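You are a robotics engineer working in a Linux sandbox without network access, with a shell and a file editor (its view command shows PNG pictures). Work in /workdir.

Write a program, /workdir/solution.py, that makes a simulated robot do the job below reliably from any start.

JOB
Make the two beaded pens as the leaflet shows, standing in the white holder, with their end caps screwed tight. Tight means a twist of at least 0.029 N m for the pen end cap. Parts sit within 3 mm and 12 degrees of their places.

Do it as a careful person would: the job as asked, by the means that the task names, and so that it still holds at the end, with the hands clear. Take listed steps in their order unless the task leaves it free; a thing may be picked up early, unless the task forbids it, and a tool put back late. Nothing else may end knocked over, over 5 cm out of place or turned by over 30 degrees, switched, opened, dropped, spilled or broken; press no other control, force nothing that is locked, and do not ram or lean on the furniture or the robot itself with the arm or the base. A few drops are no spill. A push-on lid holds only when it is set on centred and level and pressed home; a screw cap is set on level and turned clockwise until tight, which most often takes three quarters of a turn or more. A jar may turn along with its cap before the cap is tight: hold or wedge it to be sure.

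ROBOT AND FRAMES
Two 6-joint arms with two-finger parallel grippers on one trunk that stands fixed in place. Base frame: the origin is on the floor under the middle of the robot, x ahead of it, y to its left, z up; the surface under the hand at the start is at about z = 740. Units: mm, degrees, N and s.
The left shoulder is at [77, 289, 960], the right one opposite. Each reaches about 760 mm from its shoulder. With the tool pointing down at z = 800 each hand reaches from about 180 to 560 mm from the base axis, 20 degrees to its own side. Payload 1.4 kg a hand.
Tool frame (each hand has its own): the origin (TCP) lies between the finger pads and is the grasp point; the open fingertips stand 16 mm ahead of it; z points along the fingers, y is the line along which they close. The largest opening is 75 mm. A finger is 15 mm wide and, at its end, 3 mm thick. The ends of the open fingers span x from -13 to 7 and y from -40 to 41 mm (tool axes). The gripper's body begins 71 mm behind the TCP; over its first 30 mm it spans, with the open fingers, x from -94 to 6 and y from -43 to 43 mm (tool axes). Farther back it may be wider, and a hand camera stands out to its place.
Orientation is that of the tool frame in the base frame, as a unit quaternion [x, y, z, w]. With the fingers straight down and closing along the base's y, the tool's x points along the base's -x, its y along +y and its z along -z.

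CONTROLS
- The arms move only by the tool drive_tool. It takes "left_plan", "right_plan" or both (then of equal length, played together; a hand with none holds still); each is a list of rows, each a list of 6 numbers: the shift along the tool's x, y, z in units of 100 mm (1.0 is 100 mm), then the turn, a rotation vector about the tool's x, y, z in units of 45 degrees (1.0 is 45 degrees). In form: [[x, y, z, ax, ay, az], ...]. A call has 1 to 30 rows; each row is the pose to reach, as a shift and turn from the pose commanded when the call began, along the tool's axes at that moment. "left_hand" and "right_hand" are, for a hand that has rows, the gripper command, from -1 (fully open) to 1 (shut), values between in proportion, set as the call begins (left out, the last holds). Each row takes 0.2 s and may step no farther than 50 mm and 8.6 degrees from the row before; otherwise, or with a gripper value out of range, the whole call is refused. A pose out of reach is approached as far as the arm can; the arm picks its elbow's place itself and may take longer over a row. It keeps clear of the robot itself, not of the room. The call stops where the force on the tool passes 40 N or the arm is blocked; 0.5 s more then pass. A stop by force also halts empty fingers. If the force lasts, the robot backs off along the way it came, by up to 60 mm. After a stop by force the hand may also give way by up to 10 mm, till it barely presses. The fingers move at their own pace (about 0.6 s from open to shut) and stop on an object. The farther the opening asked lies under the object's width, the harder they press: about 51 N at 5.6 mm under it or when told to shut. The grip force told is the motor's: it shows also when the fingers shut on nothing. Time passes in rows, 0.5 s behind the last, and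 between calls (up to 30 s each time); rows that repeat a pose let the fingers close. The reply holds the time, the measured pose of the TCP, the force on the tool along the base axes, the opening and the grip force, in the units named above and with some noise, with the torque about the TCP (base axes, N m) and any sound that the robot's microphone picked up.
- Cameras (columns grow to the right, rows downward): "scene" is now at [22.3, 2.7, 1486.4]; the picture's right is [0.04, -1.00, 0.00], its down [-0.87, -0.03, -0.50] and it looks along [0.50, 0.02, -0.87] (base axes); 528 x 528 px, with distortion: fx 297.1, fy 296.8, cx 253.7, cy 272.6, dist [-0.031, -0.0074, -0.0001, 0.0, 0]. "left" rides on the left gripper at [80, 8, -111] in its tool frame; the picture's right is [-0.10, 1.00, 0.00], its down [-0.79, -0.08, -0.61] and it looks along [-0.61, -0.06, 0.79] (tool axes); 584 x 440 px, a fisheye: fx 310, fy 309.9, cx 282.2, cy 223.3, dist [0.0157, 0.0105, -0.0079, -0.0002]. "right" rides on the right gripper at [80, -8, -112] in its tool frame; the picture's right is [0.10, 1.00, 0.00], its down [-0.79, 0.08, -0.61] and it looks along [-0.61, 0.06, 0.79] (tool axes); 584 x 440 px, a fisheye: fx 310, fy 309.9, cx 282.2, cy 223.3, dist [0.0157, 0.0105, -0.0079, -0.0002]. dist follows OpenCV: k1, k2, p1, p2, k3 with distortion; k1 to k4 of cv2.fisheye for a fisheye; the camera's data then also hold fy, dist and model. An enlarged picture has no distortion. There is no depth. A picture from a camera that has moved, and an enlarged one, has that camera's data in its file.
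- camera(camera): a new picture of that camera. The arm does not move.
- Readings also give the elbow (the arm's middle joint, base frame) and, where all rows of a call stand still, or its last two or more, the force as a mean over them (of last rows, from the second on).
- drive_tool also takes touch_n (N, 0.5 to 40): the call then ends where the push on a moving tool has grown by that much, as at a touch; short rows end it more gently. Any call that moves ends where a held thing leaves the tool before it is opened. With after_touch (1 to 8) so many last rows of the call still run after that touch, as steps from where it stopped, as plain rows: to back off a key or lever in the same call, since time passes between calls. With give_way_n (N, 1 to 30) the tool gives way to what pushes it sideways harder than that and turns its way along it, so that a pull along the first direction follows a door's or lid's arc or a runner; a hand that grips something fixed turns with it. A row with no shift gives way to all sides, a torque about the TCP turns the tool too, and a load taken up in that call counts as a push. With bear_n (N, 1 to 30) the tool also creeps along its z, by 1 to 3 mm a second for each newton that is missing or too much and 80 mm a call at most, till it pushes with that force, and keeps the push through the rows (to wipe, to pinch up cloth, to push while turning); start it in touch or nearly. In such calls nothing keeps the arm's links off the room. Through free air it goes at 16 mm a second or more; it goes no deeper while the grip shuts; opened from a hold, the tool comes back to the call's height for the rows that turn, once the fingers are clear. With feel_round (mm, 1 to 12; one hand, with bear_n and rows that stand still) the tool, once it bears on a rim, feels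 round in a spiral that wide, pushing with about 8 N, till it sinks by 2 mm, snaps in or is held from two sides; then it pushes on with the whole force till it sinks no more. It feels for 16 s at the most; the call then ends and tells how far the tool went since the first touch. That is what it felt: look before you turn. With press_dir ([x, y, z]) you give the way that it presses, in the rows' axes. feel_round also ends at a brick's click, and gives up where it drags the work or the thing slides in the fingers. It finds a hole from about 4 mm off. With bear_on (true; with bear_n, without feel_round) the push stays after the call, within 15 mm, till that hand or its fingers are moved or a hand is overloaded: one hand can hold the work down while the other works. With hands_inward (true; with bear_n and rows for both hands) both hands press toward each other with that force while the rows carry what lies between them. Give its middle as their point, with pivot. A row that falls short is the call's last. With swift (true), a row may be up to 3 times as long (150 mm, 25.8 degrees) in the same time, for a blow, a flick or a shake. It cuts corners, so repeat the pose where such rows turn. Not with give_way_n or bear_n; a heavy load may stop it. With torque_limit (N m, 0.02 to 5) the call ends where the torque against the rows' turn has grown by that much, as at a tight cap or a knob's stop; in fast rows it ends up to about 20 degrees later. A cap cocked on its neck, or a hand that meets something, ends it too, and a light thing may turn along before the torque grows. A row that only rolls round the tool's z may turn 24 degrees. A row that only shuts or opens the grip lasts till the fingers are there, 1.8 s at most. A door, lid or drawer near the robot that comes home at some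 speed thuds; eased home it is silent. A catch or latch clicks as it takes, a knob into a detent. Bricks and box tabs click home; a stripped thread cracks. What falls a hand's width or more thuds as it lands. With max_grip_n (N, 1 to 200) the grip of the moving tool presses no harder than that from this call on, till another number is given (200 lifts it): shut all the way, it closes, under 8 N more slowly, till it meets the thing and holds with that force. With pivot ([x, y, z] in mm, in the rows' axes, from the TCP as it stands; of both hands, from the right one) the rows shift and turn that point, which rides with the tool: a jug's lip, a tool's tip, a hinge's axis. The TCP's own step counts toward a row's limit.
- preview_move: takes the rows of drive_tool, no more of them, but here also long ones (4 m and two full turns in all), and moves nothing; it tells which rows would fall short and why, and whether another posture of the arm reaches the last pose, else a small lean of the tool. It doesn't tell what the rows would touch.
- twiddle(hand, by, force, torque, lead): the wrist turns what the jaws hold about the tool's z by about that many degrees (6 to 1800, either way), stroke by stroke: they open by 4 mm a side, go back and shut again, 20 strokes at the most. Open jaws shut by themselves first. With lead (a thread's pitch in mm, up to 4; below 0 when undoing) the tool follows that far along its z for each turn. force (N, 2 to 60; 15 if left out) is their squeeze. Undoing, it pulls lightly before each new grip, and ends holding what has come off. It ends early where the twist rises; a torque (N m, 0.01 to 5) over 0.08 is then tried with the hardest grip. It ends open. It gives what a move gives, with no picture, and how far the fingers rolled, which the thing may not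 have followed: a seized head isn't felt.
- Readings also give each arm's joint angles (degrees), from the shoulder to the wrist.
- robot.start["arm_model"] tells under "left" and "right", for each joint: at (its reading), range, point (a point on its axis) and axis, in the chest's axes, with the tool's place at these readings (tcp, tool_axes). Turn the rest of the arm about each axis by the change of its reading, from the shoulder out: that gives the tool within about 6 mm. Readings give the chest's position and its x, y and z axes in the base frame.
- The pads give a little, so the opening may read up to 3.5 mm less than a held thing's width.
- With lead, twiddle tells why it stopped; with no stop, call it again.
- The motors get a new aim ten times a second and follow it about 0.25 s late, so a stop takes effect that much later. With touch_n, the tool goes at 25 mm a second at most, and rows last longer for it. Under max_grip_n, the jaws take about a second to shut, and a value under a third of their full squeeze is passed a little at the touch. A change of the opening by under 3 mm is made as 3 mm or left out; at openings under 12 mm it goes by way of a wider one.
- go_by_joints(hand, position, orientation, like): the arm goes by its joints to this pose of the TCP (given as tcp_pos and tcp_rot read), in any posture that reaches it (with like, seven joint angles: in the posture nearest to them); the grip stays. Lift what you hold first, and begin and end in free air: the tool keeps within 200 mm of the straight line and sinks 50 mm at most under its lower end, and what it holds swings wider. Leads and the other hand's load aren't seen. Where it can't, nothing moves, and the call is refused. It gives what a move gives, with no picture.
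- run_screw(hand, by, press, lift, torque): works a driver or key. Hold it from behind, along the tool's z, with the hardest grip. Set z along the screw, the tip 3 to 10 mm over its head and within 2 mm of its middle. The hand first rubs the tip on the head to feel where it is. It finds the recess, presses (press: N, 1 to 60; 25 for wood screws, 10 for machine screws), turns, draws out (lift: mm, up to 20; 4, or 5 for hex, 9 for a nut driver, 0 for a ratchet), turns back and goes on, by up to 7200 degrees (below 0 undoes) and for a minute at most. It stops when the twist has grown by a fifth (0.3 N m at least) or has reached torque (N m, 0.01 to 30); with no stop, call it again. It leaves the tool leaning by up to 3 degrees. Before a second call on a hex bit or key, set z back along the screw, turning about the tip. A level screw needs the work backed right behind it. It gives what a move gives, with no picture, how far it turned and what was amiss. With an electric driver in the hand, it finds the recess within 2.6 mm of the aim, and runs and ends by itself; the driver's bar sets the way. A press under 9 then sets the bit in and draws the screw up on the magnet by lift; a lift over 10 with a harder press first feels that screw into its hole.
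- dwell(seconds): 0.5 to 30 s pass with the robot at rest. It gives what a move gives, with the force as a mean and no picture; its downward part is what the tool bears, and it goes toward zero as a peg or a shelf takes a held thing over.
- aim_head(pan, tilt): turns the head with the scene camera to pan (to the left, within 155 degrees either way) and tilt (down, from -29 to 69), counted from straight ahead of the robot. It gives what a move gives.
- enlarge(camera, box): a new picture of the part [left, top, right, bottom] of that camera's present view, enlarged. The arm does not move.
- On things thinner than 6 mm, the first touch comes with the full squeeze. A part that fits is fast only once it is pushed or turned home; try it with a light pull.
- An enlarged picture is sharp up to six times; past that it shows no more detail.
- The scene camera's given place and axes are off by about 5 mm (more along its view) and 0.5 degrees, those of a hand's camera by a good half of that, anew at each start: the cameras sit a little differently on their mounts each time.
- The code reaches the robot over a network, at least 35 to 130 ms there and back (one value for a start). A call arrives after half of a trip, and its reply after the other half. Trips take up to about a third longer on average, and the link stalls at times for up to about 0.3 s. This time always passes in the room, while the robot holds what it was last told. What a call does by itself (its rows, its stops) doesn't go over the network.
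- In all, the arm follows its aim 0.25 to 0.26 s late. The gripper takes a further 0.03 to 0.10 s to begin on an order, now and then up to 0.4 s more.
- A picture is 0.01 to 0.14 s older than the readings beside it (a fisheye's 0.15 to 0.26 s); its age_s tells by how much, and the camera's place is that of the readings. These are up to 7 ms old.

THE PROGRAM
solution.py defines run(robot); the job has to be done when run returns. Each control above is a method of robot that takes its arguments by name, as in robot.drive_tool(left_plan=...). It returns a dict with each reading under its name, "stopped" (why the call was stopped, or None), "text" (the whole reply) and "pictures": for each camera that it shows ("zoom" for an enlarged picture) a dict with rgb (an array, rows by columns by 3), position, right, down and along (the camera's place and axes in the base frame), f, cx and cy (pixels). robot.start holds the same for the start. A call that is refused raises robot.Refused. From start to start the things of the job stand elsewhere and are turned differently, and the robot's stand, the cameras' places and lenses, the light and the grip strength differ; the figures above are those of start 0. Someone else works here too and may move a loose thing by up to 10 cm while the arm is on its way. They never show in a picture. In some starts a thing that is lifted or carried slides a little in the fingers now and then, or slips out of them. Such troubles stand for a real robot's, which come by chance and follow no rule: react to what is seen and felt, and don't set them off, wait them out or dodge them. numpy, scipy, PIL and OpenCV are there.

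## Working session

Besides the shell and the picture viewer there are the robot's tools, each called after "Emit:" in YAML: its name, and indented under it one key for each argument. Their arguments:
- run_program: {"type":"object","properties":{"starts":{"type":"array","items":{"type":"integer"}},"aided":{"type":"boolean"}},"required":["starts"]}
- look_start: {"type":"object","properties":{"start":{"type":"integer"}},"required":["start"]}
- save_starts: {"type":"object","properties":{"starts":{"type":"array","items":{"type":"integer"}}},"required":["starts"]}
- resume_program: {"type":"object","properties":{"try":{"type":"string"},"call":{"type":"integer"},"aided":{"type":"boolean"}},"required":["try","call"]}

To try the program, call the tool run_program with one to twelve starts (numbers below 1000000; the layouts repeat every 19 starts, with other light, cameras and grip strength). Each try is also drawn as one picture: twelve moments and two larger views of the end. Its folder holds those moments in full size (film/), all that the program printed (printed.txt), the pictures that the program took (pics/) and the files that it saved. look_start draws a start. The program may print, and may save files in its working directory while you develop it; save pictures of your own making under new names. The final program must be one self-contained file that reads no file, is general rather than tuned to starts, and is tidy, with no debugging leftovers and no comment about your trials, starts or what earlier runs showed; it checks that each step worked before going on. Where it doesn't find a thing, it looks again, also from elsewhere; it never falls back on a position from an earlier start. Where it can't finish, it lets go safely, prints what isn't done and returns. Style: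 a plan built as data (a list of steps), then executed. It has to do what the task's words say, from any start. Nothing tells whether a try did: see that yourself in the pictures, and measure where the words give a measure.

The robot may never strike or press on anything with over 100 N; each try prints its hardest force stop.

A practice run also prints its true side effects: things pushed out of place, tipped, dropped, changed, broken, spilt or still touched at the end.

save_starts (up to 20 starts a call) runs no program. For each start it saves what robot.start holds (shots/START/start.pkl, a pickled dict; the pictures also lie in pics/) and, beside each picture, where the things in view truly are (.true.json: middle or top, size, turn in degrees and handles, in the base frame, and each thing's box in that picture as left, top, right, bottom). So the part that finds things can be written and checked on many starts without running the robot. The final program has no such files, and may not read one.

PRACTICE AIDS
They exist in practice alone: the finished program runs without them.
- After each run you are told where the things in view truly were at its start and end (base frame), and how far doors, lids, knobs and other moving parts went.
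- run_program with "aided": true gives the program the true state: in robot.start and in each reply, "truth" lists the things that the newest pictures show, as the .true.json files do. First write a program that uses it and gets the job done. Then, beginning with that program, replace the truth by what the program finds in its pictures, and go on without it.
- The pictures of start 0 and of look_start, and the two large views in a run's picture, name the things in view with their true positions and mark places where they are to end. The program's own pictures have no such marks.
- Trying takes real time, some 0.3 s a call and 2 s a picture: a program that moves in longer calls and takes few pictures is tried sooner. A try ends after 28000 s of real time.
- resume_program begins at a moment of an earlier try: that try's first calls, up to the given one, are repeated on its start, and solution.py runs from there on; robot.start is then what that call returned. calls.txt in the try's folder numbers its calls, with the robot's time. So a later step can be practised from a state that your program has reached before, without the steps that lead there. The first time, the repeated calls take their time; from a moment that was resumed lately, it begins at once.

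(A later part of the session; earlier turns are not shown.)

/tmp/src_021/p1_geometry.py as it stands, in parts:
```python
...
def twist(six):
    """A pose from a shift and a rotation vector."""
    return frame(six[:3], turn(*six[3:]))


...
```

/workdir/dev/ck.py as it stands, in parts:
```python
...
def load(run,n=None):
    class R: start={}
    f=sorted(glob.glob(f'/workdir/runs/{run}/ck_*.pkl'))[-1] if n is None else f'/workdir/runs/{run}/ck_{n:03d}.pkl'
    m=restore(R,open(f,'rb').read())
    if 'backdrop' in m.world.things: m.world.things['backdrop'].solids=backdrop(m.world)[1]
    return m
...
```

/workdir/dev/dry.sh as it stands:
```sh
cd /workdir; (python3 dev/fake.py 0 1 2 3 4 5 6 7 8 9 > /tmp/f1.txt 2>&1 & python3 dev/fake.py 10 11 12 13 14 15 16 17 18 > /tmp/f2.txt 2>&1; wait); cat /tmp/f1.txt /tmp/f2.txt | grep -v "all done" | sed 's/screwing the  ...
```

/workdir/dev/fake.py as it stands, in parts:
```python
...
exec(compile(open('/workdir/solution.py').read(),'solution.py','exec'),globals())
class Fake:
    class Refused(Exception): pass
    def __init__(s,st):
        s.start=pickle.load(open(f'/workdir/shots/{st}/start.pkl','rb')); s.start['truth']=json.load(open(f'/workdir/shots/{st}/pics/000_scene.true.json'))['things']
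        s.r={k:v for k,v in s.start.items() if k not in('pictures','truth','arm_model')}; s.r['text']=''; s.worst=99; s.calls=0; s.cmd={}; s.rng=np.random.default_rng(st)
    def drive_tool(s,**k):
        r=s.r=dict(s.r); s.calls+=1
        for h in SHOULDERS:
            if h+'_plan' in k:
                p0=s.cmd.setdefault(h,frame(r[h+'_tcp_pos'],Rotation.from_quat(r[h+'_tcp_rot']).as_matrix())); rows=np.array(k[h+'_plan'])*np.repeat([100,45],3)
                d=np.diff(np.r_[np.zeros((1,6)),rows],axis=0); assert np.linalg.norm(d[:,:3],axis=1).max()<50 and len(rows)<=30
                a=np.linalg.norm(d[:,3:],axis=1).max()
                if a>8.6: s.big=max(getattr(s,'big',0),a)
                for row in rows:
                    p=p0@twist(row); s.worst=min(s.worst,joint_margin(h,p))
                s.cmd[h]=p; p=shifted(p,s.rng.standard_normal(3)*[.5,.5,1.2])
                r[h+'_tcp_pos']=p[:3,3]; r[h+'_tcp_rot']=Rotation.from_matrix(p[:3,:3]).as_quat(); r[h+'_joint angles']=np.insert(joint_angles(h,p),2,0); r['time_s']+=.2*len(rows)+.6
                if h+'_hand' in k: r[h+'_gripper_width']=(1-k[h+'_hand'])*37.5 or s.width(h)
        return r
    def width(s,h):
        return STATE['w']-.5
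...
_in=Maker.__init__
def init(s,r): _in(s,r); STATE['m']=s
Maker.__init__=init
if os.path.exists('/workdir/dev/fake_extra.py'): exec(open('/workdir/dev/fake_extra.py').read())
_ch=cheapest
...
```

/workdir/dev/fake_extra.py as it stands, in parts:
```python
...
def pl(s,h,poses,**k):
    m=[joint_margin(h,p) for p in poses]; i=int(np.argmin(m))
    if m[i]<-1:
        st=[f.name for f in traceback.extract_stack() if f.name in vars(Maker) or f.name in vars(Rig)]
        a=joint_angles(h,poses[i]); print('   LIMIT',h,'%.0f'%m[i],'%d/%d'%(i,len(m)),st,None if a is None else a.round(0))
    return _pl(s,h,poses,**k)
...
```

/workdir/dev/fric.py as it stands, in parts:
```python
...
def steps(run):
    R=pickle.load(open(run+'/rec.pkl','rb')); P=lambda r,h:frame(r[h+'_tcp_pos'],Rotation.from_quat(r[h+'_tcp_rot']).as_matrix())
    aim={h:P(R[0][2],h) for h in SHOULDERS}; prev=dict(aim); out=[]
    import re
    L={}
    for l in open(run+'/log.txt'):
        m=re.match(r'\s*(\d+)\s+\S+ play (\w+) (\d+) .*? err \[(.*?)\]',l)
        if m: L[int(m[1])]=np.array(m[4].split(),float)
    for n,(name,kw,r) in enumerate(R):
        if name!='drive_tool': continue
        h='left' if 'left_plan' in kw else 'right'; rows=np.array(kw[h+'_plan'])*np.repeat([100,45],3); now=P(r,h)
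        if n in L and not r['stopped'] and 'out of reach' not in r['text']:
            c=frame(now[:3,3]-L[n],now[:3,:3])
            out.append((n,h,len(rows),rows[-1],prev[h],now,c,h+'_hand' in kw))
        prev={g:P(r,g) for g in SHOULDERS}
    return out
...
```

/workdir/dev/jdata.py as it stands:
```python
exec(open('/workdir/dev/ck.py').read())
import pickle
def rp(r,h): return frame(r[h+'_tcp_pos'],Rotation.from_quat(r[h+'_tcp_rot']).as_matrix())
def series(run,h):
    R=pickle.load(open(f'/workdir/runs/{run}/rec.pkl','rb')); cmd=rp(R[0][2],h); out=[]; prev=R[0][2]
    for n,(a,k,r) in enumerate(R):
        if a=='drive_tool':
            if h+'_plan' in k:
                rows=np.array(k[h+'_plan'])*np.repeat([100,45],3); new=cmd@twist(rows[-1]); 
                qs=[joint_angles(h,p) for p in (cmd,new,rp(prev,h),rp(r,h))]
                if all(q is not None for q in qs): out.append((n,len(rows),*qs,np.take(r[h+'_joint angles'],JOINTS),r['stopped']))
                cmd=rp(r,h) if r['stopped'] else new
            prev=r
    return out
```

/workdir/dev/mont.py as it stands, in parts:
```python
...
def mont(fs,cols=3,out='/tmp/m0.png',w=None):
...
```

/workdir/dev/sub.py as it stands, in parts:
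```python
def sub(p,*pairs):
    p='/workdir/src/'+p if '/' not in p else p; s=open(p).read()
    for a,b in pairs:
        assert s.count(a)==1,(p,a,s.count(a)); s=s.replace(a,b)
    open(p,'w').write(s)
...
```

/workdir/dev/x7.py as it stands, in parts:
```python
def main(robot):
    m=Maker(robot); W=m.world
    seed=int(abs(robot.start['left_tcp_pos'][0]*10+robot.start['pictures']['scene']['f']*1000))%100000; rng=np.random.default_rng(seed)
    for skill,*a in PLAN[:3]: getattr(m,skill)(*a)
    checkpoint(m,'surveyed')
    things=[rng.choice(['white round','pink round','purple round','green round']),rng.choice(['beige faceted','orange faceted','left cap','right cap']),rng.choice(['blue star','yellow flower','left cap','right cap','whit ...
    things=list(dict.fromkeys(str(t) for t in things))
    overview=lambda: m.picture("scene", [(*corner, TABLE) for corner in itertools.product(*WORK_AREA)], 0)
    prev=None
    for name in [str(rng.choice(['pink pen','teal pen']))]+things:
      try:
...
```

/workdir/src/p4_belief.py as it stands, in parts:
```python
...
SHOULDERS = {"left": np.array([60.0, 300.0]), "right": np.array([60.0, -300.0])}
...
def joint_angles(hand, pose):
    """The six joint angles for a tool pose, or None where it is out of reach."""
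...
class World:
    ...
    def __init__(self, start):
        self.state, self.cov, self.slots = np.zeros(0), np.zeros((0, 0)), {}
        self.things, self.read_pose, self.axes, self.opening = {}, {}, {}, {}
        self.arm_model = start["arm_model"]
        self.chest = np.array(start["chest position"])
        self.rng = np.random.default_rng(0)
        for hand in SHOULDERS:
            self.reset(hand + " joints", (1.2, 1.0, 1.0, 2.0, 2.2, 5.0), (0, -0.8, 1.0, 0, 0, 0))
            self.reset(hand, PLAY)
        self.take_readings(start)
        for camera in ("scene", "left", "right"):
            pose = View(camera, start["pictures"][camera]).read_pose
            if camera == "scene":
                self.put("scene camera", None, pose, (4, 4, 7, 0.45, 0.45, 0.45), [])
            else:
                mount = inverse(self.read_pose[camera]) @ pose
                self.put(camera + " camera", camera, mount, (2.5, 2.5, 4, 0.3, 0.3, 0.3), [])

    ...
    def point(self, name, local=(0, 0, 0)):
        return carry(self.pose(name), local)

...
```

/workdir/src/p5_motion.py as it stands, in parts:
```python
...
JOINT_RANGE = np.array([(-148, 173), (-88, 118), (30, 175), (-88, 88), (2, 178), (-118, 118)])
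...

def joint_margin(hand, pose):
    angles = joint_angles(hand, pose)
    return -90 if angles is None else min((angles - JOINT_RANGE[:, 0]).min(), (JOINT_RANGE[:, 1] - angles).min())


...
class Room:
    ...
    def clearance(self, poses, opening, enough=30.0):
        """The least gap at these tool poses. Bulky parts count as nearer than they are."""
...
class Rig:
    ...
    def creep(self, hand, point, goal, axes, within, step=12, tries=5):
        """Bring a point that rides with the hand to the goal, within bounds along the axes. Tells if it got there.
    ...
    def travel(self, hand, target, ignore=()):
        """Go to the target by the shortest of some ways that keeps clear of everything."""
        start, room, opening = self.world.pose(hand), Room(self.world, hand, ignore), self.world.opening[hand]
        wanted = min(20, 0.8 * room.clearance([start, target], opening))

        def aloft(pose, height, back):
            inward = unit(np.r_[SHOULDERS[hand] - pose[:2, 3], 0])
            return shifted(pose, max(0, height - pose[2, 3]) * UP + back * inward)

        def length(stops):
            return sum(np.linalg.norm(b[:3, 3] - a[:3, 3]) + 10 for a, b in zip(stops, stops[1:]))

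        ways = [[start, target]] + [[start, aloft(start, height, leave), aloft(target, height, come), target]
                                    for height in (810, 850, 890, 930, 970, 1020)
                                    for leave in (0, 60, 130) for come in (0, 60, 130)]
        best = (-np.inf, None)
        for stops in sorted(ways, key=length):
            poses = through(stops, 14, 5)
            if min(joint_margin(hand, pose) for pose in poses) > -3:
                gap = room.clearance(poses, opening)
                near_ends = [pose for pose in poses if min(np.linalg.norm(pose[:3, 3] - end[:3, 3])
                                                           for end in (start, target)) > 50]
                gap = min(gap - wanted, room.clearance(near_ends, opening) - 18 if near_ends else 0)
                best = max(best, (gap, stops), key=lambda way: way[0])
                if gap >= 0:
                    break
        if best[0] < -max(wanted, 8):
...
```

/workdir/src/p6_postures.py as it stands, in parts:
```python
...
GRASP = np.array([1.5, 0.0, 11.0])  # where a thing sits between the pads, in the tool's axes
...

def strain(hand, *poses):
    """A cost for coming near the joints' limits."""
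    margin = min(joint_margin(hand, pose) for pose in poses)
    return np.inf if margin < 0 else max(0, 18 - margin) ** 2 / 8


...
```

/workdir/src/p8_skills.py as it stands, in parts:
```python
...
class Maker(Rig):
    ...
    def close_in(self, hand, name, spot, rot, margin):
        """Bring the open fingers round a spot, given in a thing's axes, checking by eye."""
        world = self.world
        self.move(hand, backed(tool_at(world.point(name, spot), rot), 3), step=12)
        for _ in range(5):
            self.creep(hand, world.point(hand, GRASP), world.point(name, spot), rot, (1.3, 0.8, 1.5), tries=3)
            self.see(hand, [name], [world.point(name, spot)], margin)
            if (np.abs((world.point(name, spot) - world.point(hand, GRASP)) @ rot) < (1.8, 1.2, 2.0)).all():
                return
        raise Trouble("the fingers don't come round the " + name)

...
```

```bash
cd /workdir; cat > /tmp/a1.py <<'E'
exec(open('/workdir/dev/jdata.py').read())
R=pickle.load(open('/workdir/runs/024_start1/rec.pkl','rb'))
print(R[0][2]['arm_model']['left']['range'])
cmd=rp(R[0][2],'left')
for n,(a,k,r) in enumerate(R):
    if a=='drive_tool' and 'left_plan' in k:
        rows=np.array(k['left_plan'])*np.repeat([100,45],3)
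        if n>=32:
            print(n,r['left_joint angles'],r['left_tcp_pos'])
            for row in rows[:12]: print('   ',(cmd@twist(row))[:3,3],joint_angles('left',cmd@twist(row)))
        cmd=cmd@twist(rows[-1])
print(R[34][2]['text'][:900])
E
python3 /tmp/a1.py; grep -l "out of reach" runs/02[14]*/log.txt;  grep -h "out of reach" runs/02[14]*/log.txt runs/019*/log.txt| sed 's/.*hand out of/out of/' | cut -c1-200 | head -20
```

```text
[[-148.0, 173.0], [-88.0, 118.0], [0.0, 0.0], [2.0, 175.0], [-88.0, 88.0], [2.0, 178.0], [-118.0, 118.0]]
32 [51.7, 63.4, 0.0, 55.6, 76.3, 111.2, -42.4] [383.2, 32.3, 809.4]
    [383.84  31.96 783.02] [ 51.66  65.79  57.12  72.09 111.19 -42.36]
    [383.79  31.93 791.77] [ 51.68  64.94  56.76  73.34 111.22 -42.36]
    [383.72  31.88 802.59] [ 51.71  63.95  56.17  74.96 111.26 -42.37]
    [383.66  31.85 811.34] [ 51.73  63.22  55.59  76.31 111.29 -42.37]
    [383.64  31.84 814.68] [ 51.73  62.95  55.33  76.84 111.3  -42.37]
    [383.64  31.84 814.68] [ 51.73  62.95  55.33  76.84 111.3  -42.37]
34 [51.6, 60.3, 0.0, 47.4, 87.9, 111.2, -42.5] [384.4, 32.5, 872.2]
    [383.94  31.75 834.73] [ 51.72  61.66  53.23  80.33 111.33 -42.39]
    [384.54  31.56 874.81] [ 51.69  60.22  46.88  88.28 111.38 -42.44]
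    [384.83  31.47 894.86] [ 51.68  60.3   42.21  92.95 111.41 -42.47]
    [385.25  31.86 894.9 ] [ 51.56  59.85  42.91  92.36 111.3  -42.42]
    [386.5   33.03 895.03] [ 51.2   58.54  44.9   90.65 110.97 -42.29]
    [388.55  34.94 895.24] [ 50.61  56.48  47.98  87.92 110.43 -42.07]
    [391.38  37.58 895.53] [ 49.78  53.82  51.92  84.31 109.66 -41.76]
    [394.94  40.91 895.9 ] [ 48.72  50.67  56.49  79.96 108.67 -41.34]
    [399.18  44.86 896.34] [ 47.44  47.16  61.53  74.97 107.44 -40.81]
    [404.02  49.38 896.84] [ 45.95  43.4   66.91  69.44 105.97 -40.14]
    [409.4  54.4 897.4] [ 44.27  39.48  72.51  63.47 104.28 -39.31]
    [415.22  59.83 898.01] [ 42.41  35.5   78.24  57.12 102.36 -38.3 ]
time_s: 42.5
left_tcp_pos: [384.4, 32.5, 872.2]
left_tcp_rot: [0.73, 0.645, 0.192, -0.118]
left_wrist_force: [0.3, 0.4, 0.0]
left_wrist_torque: [0.0, 0.02, -0.01]
left_gripper_width: 1.4
left_grip_force: 26.4
left_joint angles: [51.6, 60.3, 0.0, 47.4, 87.9, 111.2, -42.5]
left_elbow: [215.1, 105.1, 1091.0]
left hand out of reach, approached as far as the arm can: row 3 (row 3: joint 4 at its end (1 is at the shoulder); short by 19.0 mm and 0.0 degrees)
right_tcp_pos: [366.9, -344.3, 1075.7]
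right_tcp_rot: [0.037, 0.931, -0.041, 0.36]
right_wrist_force: [0.0, 0.9, -0.4]
right_wrist_torque: [-0.01, -0.07, -0.01]
right_gripper_width: 75.0
right_grip_force: 0.2
right_joint angles: [-7.2, -18.0, 0.0, 105.2, 50.3, 91.1, -3.1]
right_elbow: [-1.2, -292.1, 1211.0]
left joints allow a turn about the tool's z of: [70.0, 0.0]
chest position: [0.1, 0.1, 960.2]
chest axes: [[1.0, 0.0, 0.0], [0.0, 1.0, 
runs/024_start1/log.txt
out of reach, approached as far as the arm can: row 3 (row 3: joint 4 at its end (1 is at the shoulder); short by 19.0 mm and 0.0 degrees)
out of reach, approached as far as the arm can: row 2 (row 2: the arm would meet the robot's body; short by 4.0 mm and 5.0 degrees)
out of reach, approached as far as the arm can: row 2 (row 2: the arm would meet the robot's body; short by 8.0 mm and 2.0 degrees)
out of reach, approached as far as the arm can: row 1 (row 1: the arm would meet the robot's body; short by 10.0 mm and 0.0 degrees)
out of reach, approached as far as the arm can: row 1 (row 1: the arm would meet the robot's body; short by 10.0 mm and 0.0 degrees)
out of reach, approached as far as the arm can: row 1 (row 1: the arm would meet the robot's body; short by 9.0 mm and 0.0 degrees)
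out of reach, approached as far as the arm can: row 1 (row 1: the arm would meet the robot's body; short by 9.0 mm and 0.0 degrees)
out of reach, approached as far as the arm can: row 1 (row 1: the arm would meet the robot's body; short by 9.0 mm and 0.0 degrees)
out of reach, approached as far as the arm can: row 1 (row 1: the arm would meet the robot's body; short by 10.0 mm and 0.0 degrees)
out of reach, approached as far as the arm can: row 1 (row 1: the arm would meet the robot's body; short by 10.0 mm and 0.0 degrees)
out of reach, approached as far as the arm can: row 1 (row 1: the arm would meet the robot's body; short by 10.0 mm and 0.0 degrees)
out of reach, approached as far as the arm can: row 1 (row 1: the arm would meet the robot's body; short by 10.0 mm and 0.0 degrees)
out of reach, approached as far as the arm can: row 1 (row 1: the arm would meet the robot's body; short by 10.0 mm and 0.0 degrees)
out of reach, approached as far as the arm can: row 1 (row 1: the arm would meet the robot's body; short by 10.0 mm and 0.0 degrees)
out of reach, approached as far as the arm can: row 1 (row 1: the arm would meet the robot's body; short by 9.0 mm and 0.0 degrees)
out of reach, approached as far as the arm can: row 1 (row 1: the arm would meet the robot's body; short by 10.0 mm and 0.0 degrees)
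out of reach, approached as far as the arm can: row 1 (row 1: the arm would meet the robot's body; short by 9.0 mm and 0.0 degrees)
out of reach, approached as far as the arm can: row 1 (row 1: the arm would meet the robot's body; short by 9.0 mm and 0.0 degrees)
out of reach, approached as far as the arm can: row 1 (row 1: the arm would meet the robot's body; short by 9.0 mm and 0.0 degrees)
out of reach, approached as far as the arm can: row 1 (row 1: the arm would meet the robot's body; short by 9.0 mm and 0.0 degrees)
```

```bash
cd /workdir; python3 - <<'E'
exec(open('dev/sub.py').read())
import re
sub('p5_motion.py',('''def joint_margin(hand, pose):
    angles = joint_angles(hand, pose)
    return -90 if angles is None else min((angles - JOINT_RANGE[:, 0]).min(), (JOINT_RANGE[:, 1] - angles).min())
''','''def joint_margin(world, hand, poses):
    """How far the joints stay from their ends at these tool poses."""
    angles = [joint_angles(hand, pose) for pose in poses]
    if any(some is None for some in angles):
        return -90
    readings = angles - world.state[world.slots[hand + " joints"]]
    return min((readings - JOINT_RANGE[:, 0]).min(), (JOINT_RANGE[:, 1] - readings).min())
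'''),
("        wanted = min(20, 0.8 * room.clearance([start, target], opening))\n","        wanted = min(20, 0.8 * room.clearance([start, target], opening))\n        margin = min(2, joint_margin(self.world, hand, [start, target]) - 0.5)\n"),
("if min(joint_margin(hand, pose) for pose in poses) > -3:","if joint_margin(self.world, hand, poses) > margin:"))
s=open('src/p6_postures.py').read()
s=s.replace("def strain(hand, *poses)","def strain(world, hand, *poses)").replace("margin = min(joint_margin(hand, pose) for pose in poses)","margin = joint_margin(world, hand, poses)")
s=re.sub(r"(?<!def )strain\((?!world)","strain(world, ",s); open('src/p6_postures.py','w').write(s)
sub('p8_skills.py',("        for _ in range(5):\n            self.creep(hand, world.point(hand, GRASP), world.point(name, spot), rot, (1.3, 0.8, 1.5), tries=3)","        for within in np.outer(np.linspace(1, 2, 6), (1.8, 1.2, 2.0)):\n            self.creep(hand, world.point(hand, GRASP), world.point(name, spot), rot, 0.7 * within, tries=3)"),("@ rot) < (1.8, 1.2, 2.0)).all()","@ rot) < within).all()"))
s=open('dev/fake.py').read().replace("joint_margin(h,p)","jm(h,p)").replace("class Fake:","def jm(h,p):\n    a=joint_angles(h,p); return -90 if a is None else min((a-JOINT_RANGE[:,0]).min(),(JOINT_RANGE[:,1]-a).min())\nclass Fake:")
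s=s.replace("def init(s,r): _in(s,r); STATE['m']=s","def init(s,r):\n    _in(s,r); STATE['m']=s\n    for h in SHOULDERS: s.world.state[s.world.slots[h+' joints']]+=r.rng.standard_normal(6)*(1.2,1,1,2,2.2,4)").replace("r.rng.standard","r.r.rng.standard")
open('dev/fake.py','w').write(s)
s=open('dev/fake_extra.py').read().replace("joint_margin(h,p)","jm(h,p)").replace("if m[i]<-1:","if m[i]<0:"); open('dev/fake_extra.py','w').write(s)
E
python3 dev/build.py x4; (bash dev/dry.sh > /tmp/dry.txt 2>&1 &) ; cat > dev/drops.py <<'E'
"index of the drop experiment"
import pickle,glob,re,ast,numpy as np
def drops(num=24):
    out=[]
    for run in sorted(glob.glob('/workdir/runs/%03d_*'%num)):
        R=pickle.load(open(run+'/rec.pkl','rb')); cur=None
        for l in open(run+'/log.txt'):
            m=re.match(r' *(\d+) +[\d.]+ (DROP|CHECKPOINT dropped|CHECKPOINT view|NEW) (.*)',l)
            if not m: continue
            n=int(m[1])
            if m[2]=='DROP': cur=dict(run=run.split('/')[-1],name=' '.join(m[3].split()[:2]),at=np.array(m[3][m[3].index('[')+1:-1].split(),float),views=[]); out.append(cur)
            elif m[2]=='CHECKPOINT dropped': cur['ck']=n
            elif m[2]=='CHECKPOINT view': cur['views'].append(n)
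            else:
                kind='pen' if 'pen' in cur['name'] else 'cap' if 'cap' in cur['name'] else cur['name'].split()[1]
                c=[t for t in ast.literal_eval(m[3]) if (t['name'].split()[-1]==kind or t['name'].split()[0]==kind) and not(t['centre'][2] in(769,774) and t['tilt']==0)]
                cur['truth']=c[0] if c else None; cur['first']=ast.literal_eval(m[3])[0]['centre']; cur['aimed']=bool(c) and cur['first']==c[0]['centre']
    return out
if __name__=='__main__':
    for k,d in enumerate(drops()): print(k,d['run'],d['name'],d.get('ck'),d['views'],d.get('aimed'),d.get('truth') and (d['truth']['centre'],d['truth']['tilt'],d['truth']['yaw']))
E
python3 dev/drops.py
```

```text
0 024_start0 pink pen 42 [46, 49] True ([587.0, 55.0, 746.0], 90, 8.0)
1 024_start0 green round 69 [73, 76] False ([446.0, 217.0, 763.0], 0, -81.0)
2 024_start0 orange faceted 97 [101, 104] False None
3 024_start0 yellow flower 124 [128, 131] True ([475.0, 98.0, 792.0], 0, -42.0)
4 024_start1 teal pen None [] None None
5 024_start18 pink pen 36 [40, 43] True ([379.0, 170.0, 758.0], 79, -88.0)
6 024_start18 pink round 62 [66, 69] True ([508.0, -79.0, 763.0], 180, 66.0)
7 024_start18 left cap 89 [93, 96] True ([495.0, 287.0, 763.0], 0, -72.0)
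8 024_start18 white round 117 [121, 124] True ([552.0, 185.0, 747.0], 0, -89.0)
9 024_start2 teal pen 36 [40, 43] True ([605.0, 84.0, 746.0], 90, -121.0)
10 024_start2 green round 62 [66, 69] False ([467.0, 294.0, 763.0], 0, -76.0)
11 024_start2 right cap 89 [93, 96] True ([498.0, 118.0, 783.0], 54, -82.0)
12 024_start2 left cap 114 [118, 121] True ([431.0, 124.0, 746.0], 90, -4.0)
13 024_start3 pink pen 43 [47, 50] True ([502.0, 189.0, 746.0], 90, -35.0)
14 024_start3 purple round 71 [75, 78] False ([431.0, -203.0, 763.0], 0, -76.0)
15 024_start3 right cap 98 [102, 105] True ([457.0, -147.0, 746.0], 90, -73.0)
16 024_start3 blue star 127 [131, 134] True ([504.0, 52.0, 792.0], 0, -124.0)
17 024_start4 teal pen 39 [43, 46] True ([465.0, -48.0, 750.0], 96, -135.0)
18 024_start4 white round 65 [69, 72] True ([500.0, 165.0, 763.0], 90, 156.0)
19 024_start4 orange faceted 100 [104, 107] False ([515.0, -13.0, 787.0], 180, 26.0)
20 024_start4 left cap 126 [130, 133] True ([490.0, 114.0, 763.0], 0, -81.0)
21 024_start40 teal pen 40 [44, 47] True ([395.0, 156.0, 761.0], 98, 23.0)
22 024_start40 green round 65 [69, 72] True ([432.0, 308.0, 747.0], 90, -162.0)
23 024_start40 orange faceted 95 [99, 102] False ([520.0, 182.0, 747.0], 0, -87.0)
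24 024_start40 right cap 126 [130, 133] True ([498.0, 117.0, 783.0], 44, -92.0)
25 024_start5 teal pen 36 [40, 43] False ([541.0, 23.0, 786.0], 90, -133.0)
26 024_start5 purple round 62 [66, 69] False ([515.0, -241.0, 763.0], 64, 174.0)
27 024_start5 left cap 93 [97, 100] False ([472.0, 298.0, 763.0], 0, -95.0)
28 024_start5 right cap 120 [124, 127] True ([491.0, -195.0, 762.0], 90, -21.0)
29 024_start6 purple round 61 [65, 68] False ([420.0, -58.0, 763.0], 0, -123.0)
30 024_start6 right cap 87 [91, 94] False ([436.0, -50.0, 763.0], 0, -131.0)
31 024_start7 pink pen 41 [45, 48] True ([451.0, -18.0, 759.0], 78, 79.0)
32 024_start7 white round 67 [71, 74] True ([545.0, 169.0, 747.0], 64, -119.0)
33 024_start7 beige faceted 93 [97, 100] True ([369.0, -106.0, 747.0], 180, 166.0)
34 024_start8 pink pen 39 [43, 46] True ([309.0, 61.0, 743.0], 105, 58.0)
35 024_start8 green round 64 [68, 71] False ([448.0, 238.0, 763.0], 0, -110.0)
36 024_start8 right cap 90 [94, 97] True ([497.0, -211.0, 762.0], 90, 153.0)
37 024_start8 left cap 116 [120, 123] True ([465.0, 93.0, 747.0], 0, -119.0)
38 024_start9 teal pen 36 [40, 43] False ([370.0, 134.0, 746.0], 90, -146.0)
39 024_start9 green round 62 [66, 69] True ([417.0, 204.0, 763.0], 0, -98.0)
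40 024_start9 right cap 95 [99, 102] True ([471.0, 47.0, 747.0], 0, -70.0)
41 024_start9 white round 120 [124, 127] True ([413.0, 114.0, 747.0], 90, -17.0)
```

```bash
cd /workdir; python3 - <<'E'
import sys,glob; sys.path.insert(0,'dev')
from drops import drops; from mont import mont
D=drops(); fs=[]
for k in (6,8,18,22,32,39,41,33,11,12,15,28,3,16):
    d=D[k]
    for v in d['views']: fs+=glob.glob('runs/%s/pics/%03d_*.png'%(d['run'],v+2))
mont(fs,6,w=260)
E
```

```text
(no output)
```

View /tmp/m0.png

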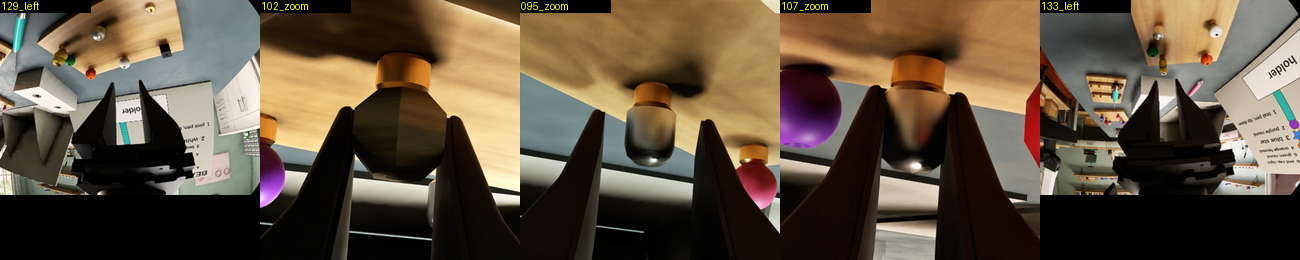

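```bash
cd /workdir; ls runs/024_start18/pics/*.png | xargs -n1 basename | tr '\n' ' '; echo; sed -n '55,72p' runs/024_start18/calls.txt | cut -c1-80;  grep -n "CHECK" runs/024_start18/log.txt
```

```text
000_left.png 000_right.png 000_scene.png 005_scene.png 006_zoom.png 007_zoom.png 008_zoom.png 009_zoom.png 010_zoom.png 013_right.png 015_right.png 019_left.png 022_left.png 024_left.png 025_scene.png 029_left.png 030_zoom.png 033_zoom.png 037_zoom.png 045_zoom.png 046_scene.png 047_zoom.png 049_left.png 050_zoom.png 053_left.png 054_zoom.png 055_scene.png 060_right.png 064_zoom.png 066_zoom.png 069_zoom.png 076_zoom.png 077_scene.png 078_zoom.png 080_right.png 081_zoom.png 084_right.png 085_zoom.png 086_scene.png 091_left.png 096_zoom.png 098_zoom.png 101_zoom.png 108_zoom.png 109_scene.png 110_zoom.png 112_left.png 113_zoom.png 116_left.png 117_zoom.png 118_scene.png 121_left.png 125_zoom.png 128_zoom.png 130_zoom.png 132_zoom.png 139_zoom.png 140_scene.png 141_zoom.png 143_left.png 144_zoom.png 146_left.png 147_zoom.png 
55 77.8 s enlarge
56 80.3 s drive_tool
57 80.4 s enlarge
58 82.1 s drive_tool
59 83.1 s drive_tool
60 85.2 s dwell
61 86.2 s drive_tool
62 90.6 s drive_tool
63 90.7 s enlarge
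64 90.8 s camera
65 90.9 s enlarge
66 94.7 s drive_tool
67 94.7 s camera
68 94.8 s enlarge
69 98.9 s drive_tool
70 99.0 s camera
71 99.1 s enlarge
72 99.2 s camera
34: 20   27.9 CHECKPOINT surveyed
57: 36   53.5 CHECKPOINT dropped pink pen
60: 40   58.4 CHECKPOINT view pink pen
62: 43   62.9 CHECKPOINT view pink pen
86: 62   90.6 CHECKPOINT dropped pink round
89: 66   94.7 CHECKPOINT view pink round
91: 69   98.9 CHECKPOINT view pink round
116: 89  126.0 CHECKPOINT dropped left cap
119: 93  130.0 CHECKPOINT view left cap
121: 96  134.3 CHECKPOINT view left cap
147:117  159.1 CHECKPOINT dropped white round
150:121  162.9 CHECKPOINT view white round
152:124  166.1 CHECKPOINT view white round
```

```bash
cd /workdir; cat >> dev/drops.py <<'E'
import functools
@functools.cache
def picfiles(run):
    R=pickle.load(open(f'/workdir/runs/{run}/rec.pkl','rb')); fs=[f for f in sorted(glob.glob(f'/workdir/runs/{run}/pics/*.png')) if '/000_' not in f]
    ns=[n for n,r in enumerate(R) if n and r[0] in('camera','enlarge')]
    assert len(ns)==len(fs),(len(ns),len(fs)); return dict(zip(ns,fs))
E
python3 - <<'E'
import sys,glob; sys.path.insert(0,'/workdir/dev')
from drops import *; from mont import mont
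D=drops(); fs=[]
for k in (6,8,18,22,32,39,41,33,11,12,15,28,3,16,37):
    d=D[k]
    for v in d['views']: fs+=[picfiles(d['run'])[v+2]]
mont(fs,6,w=260)
E
```

```text
(no output)
```

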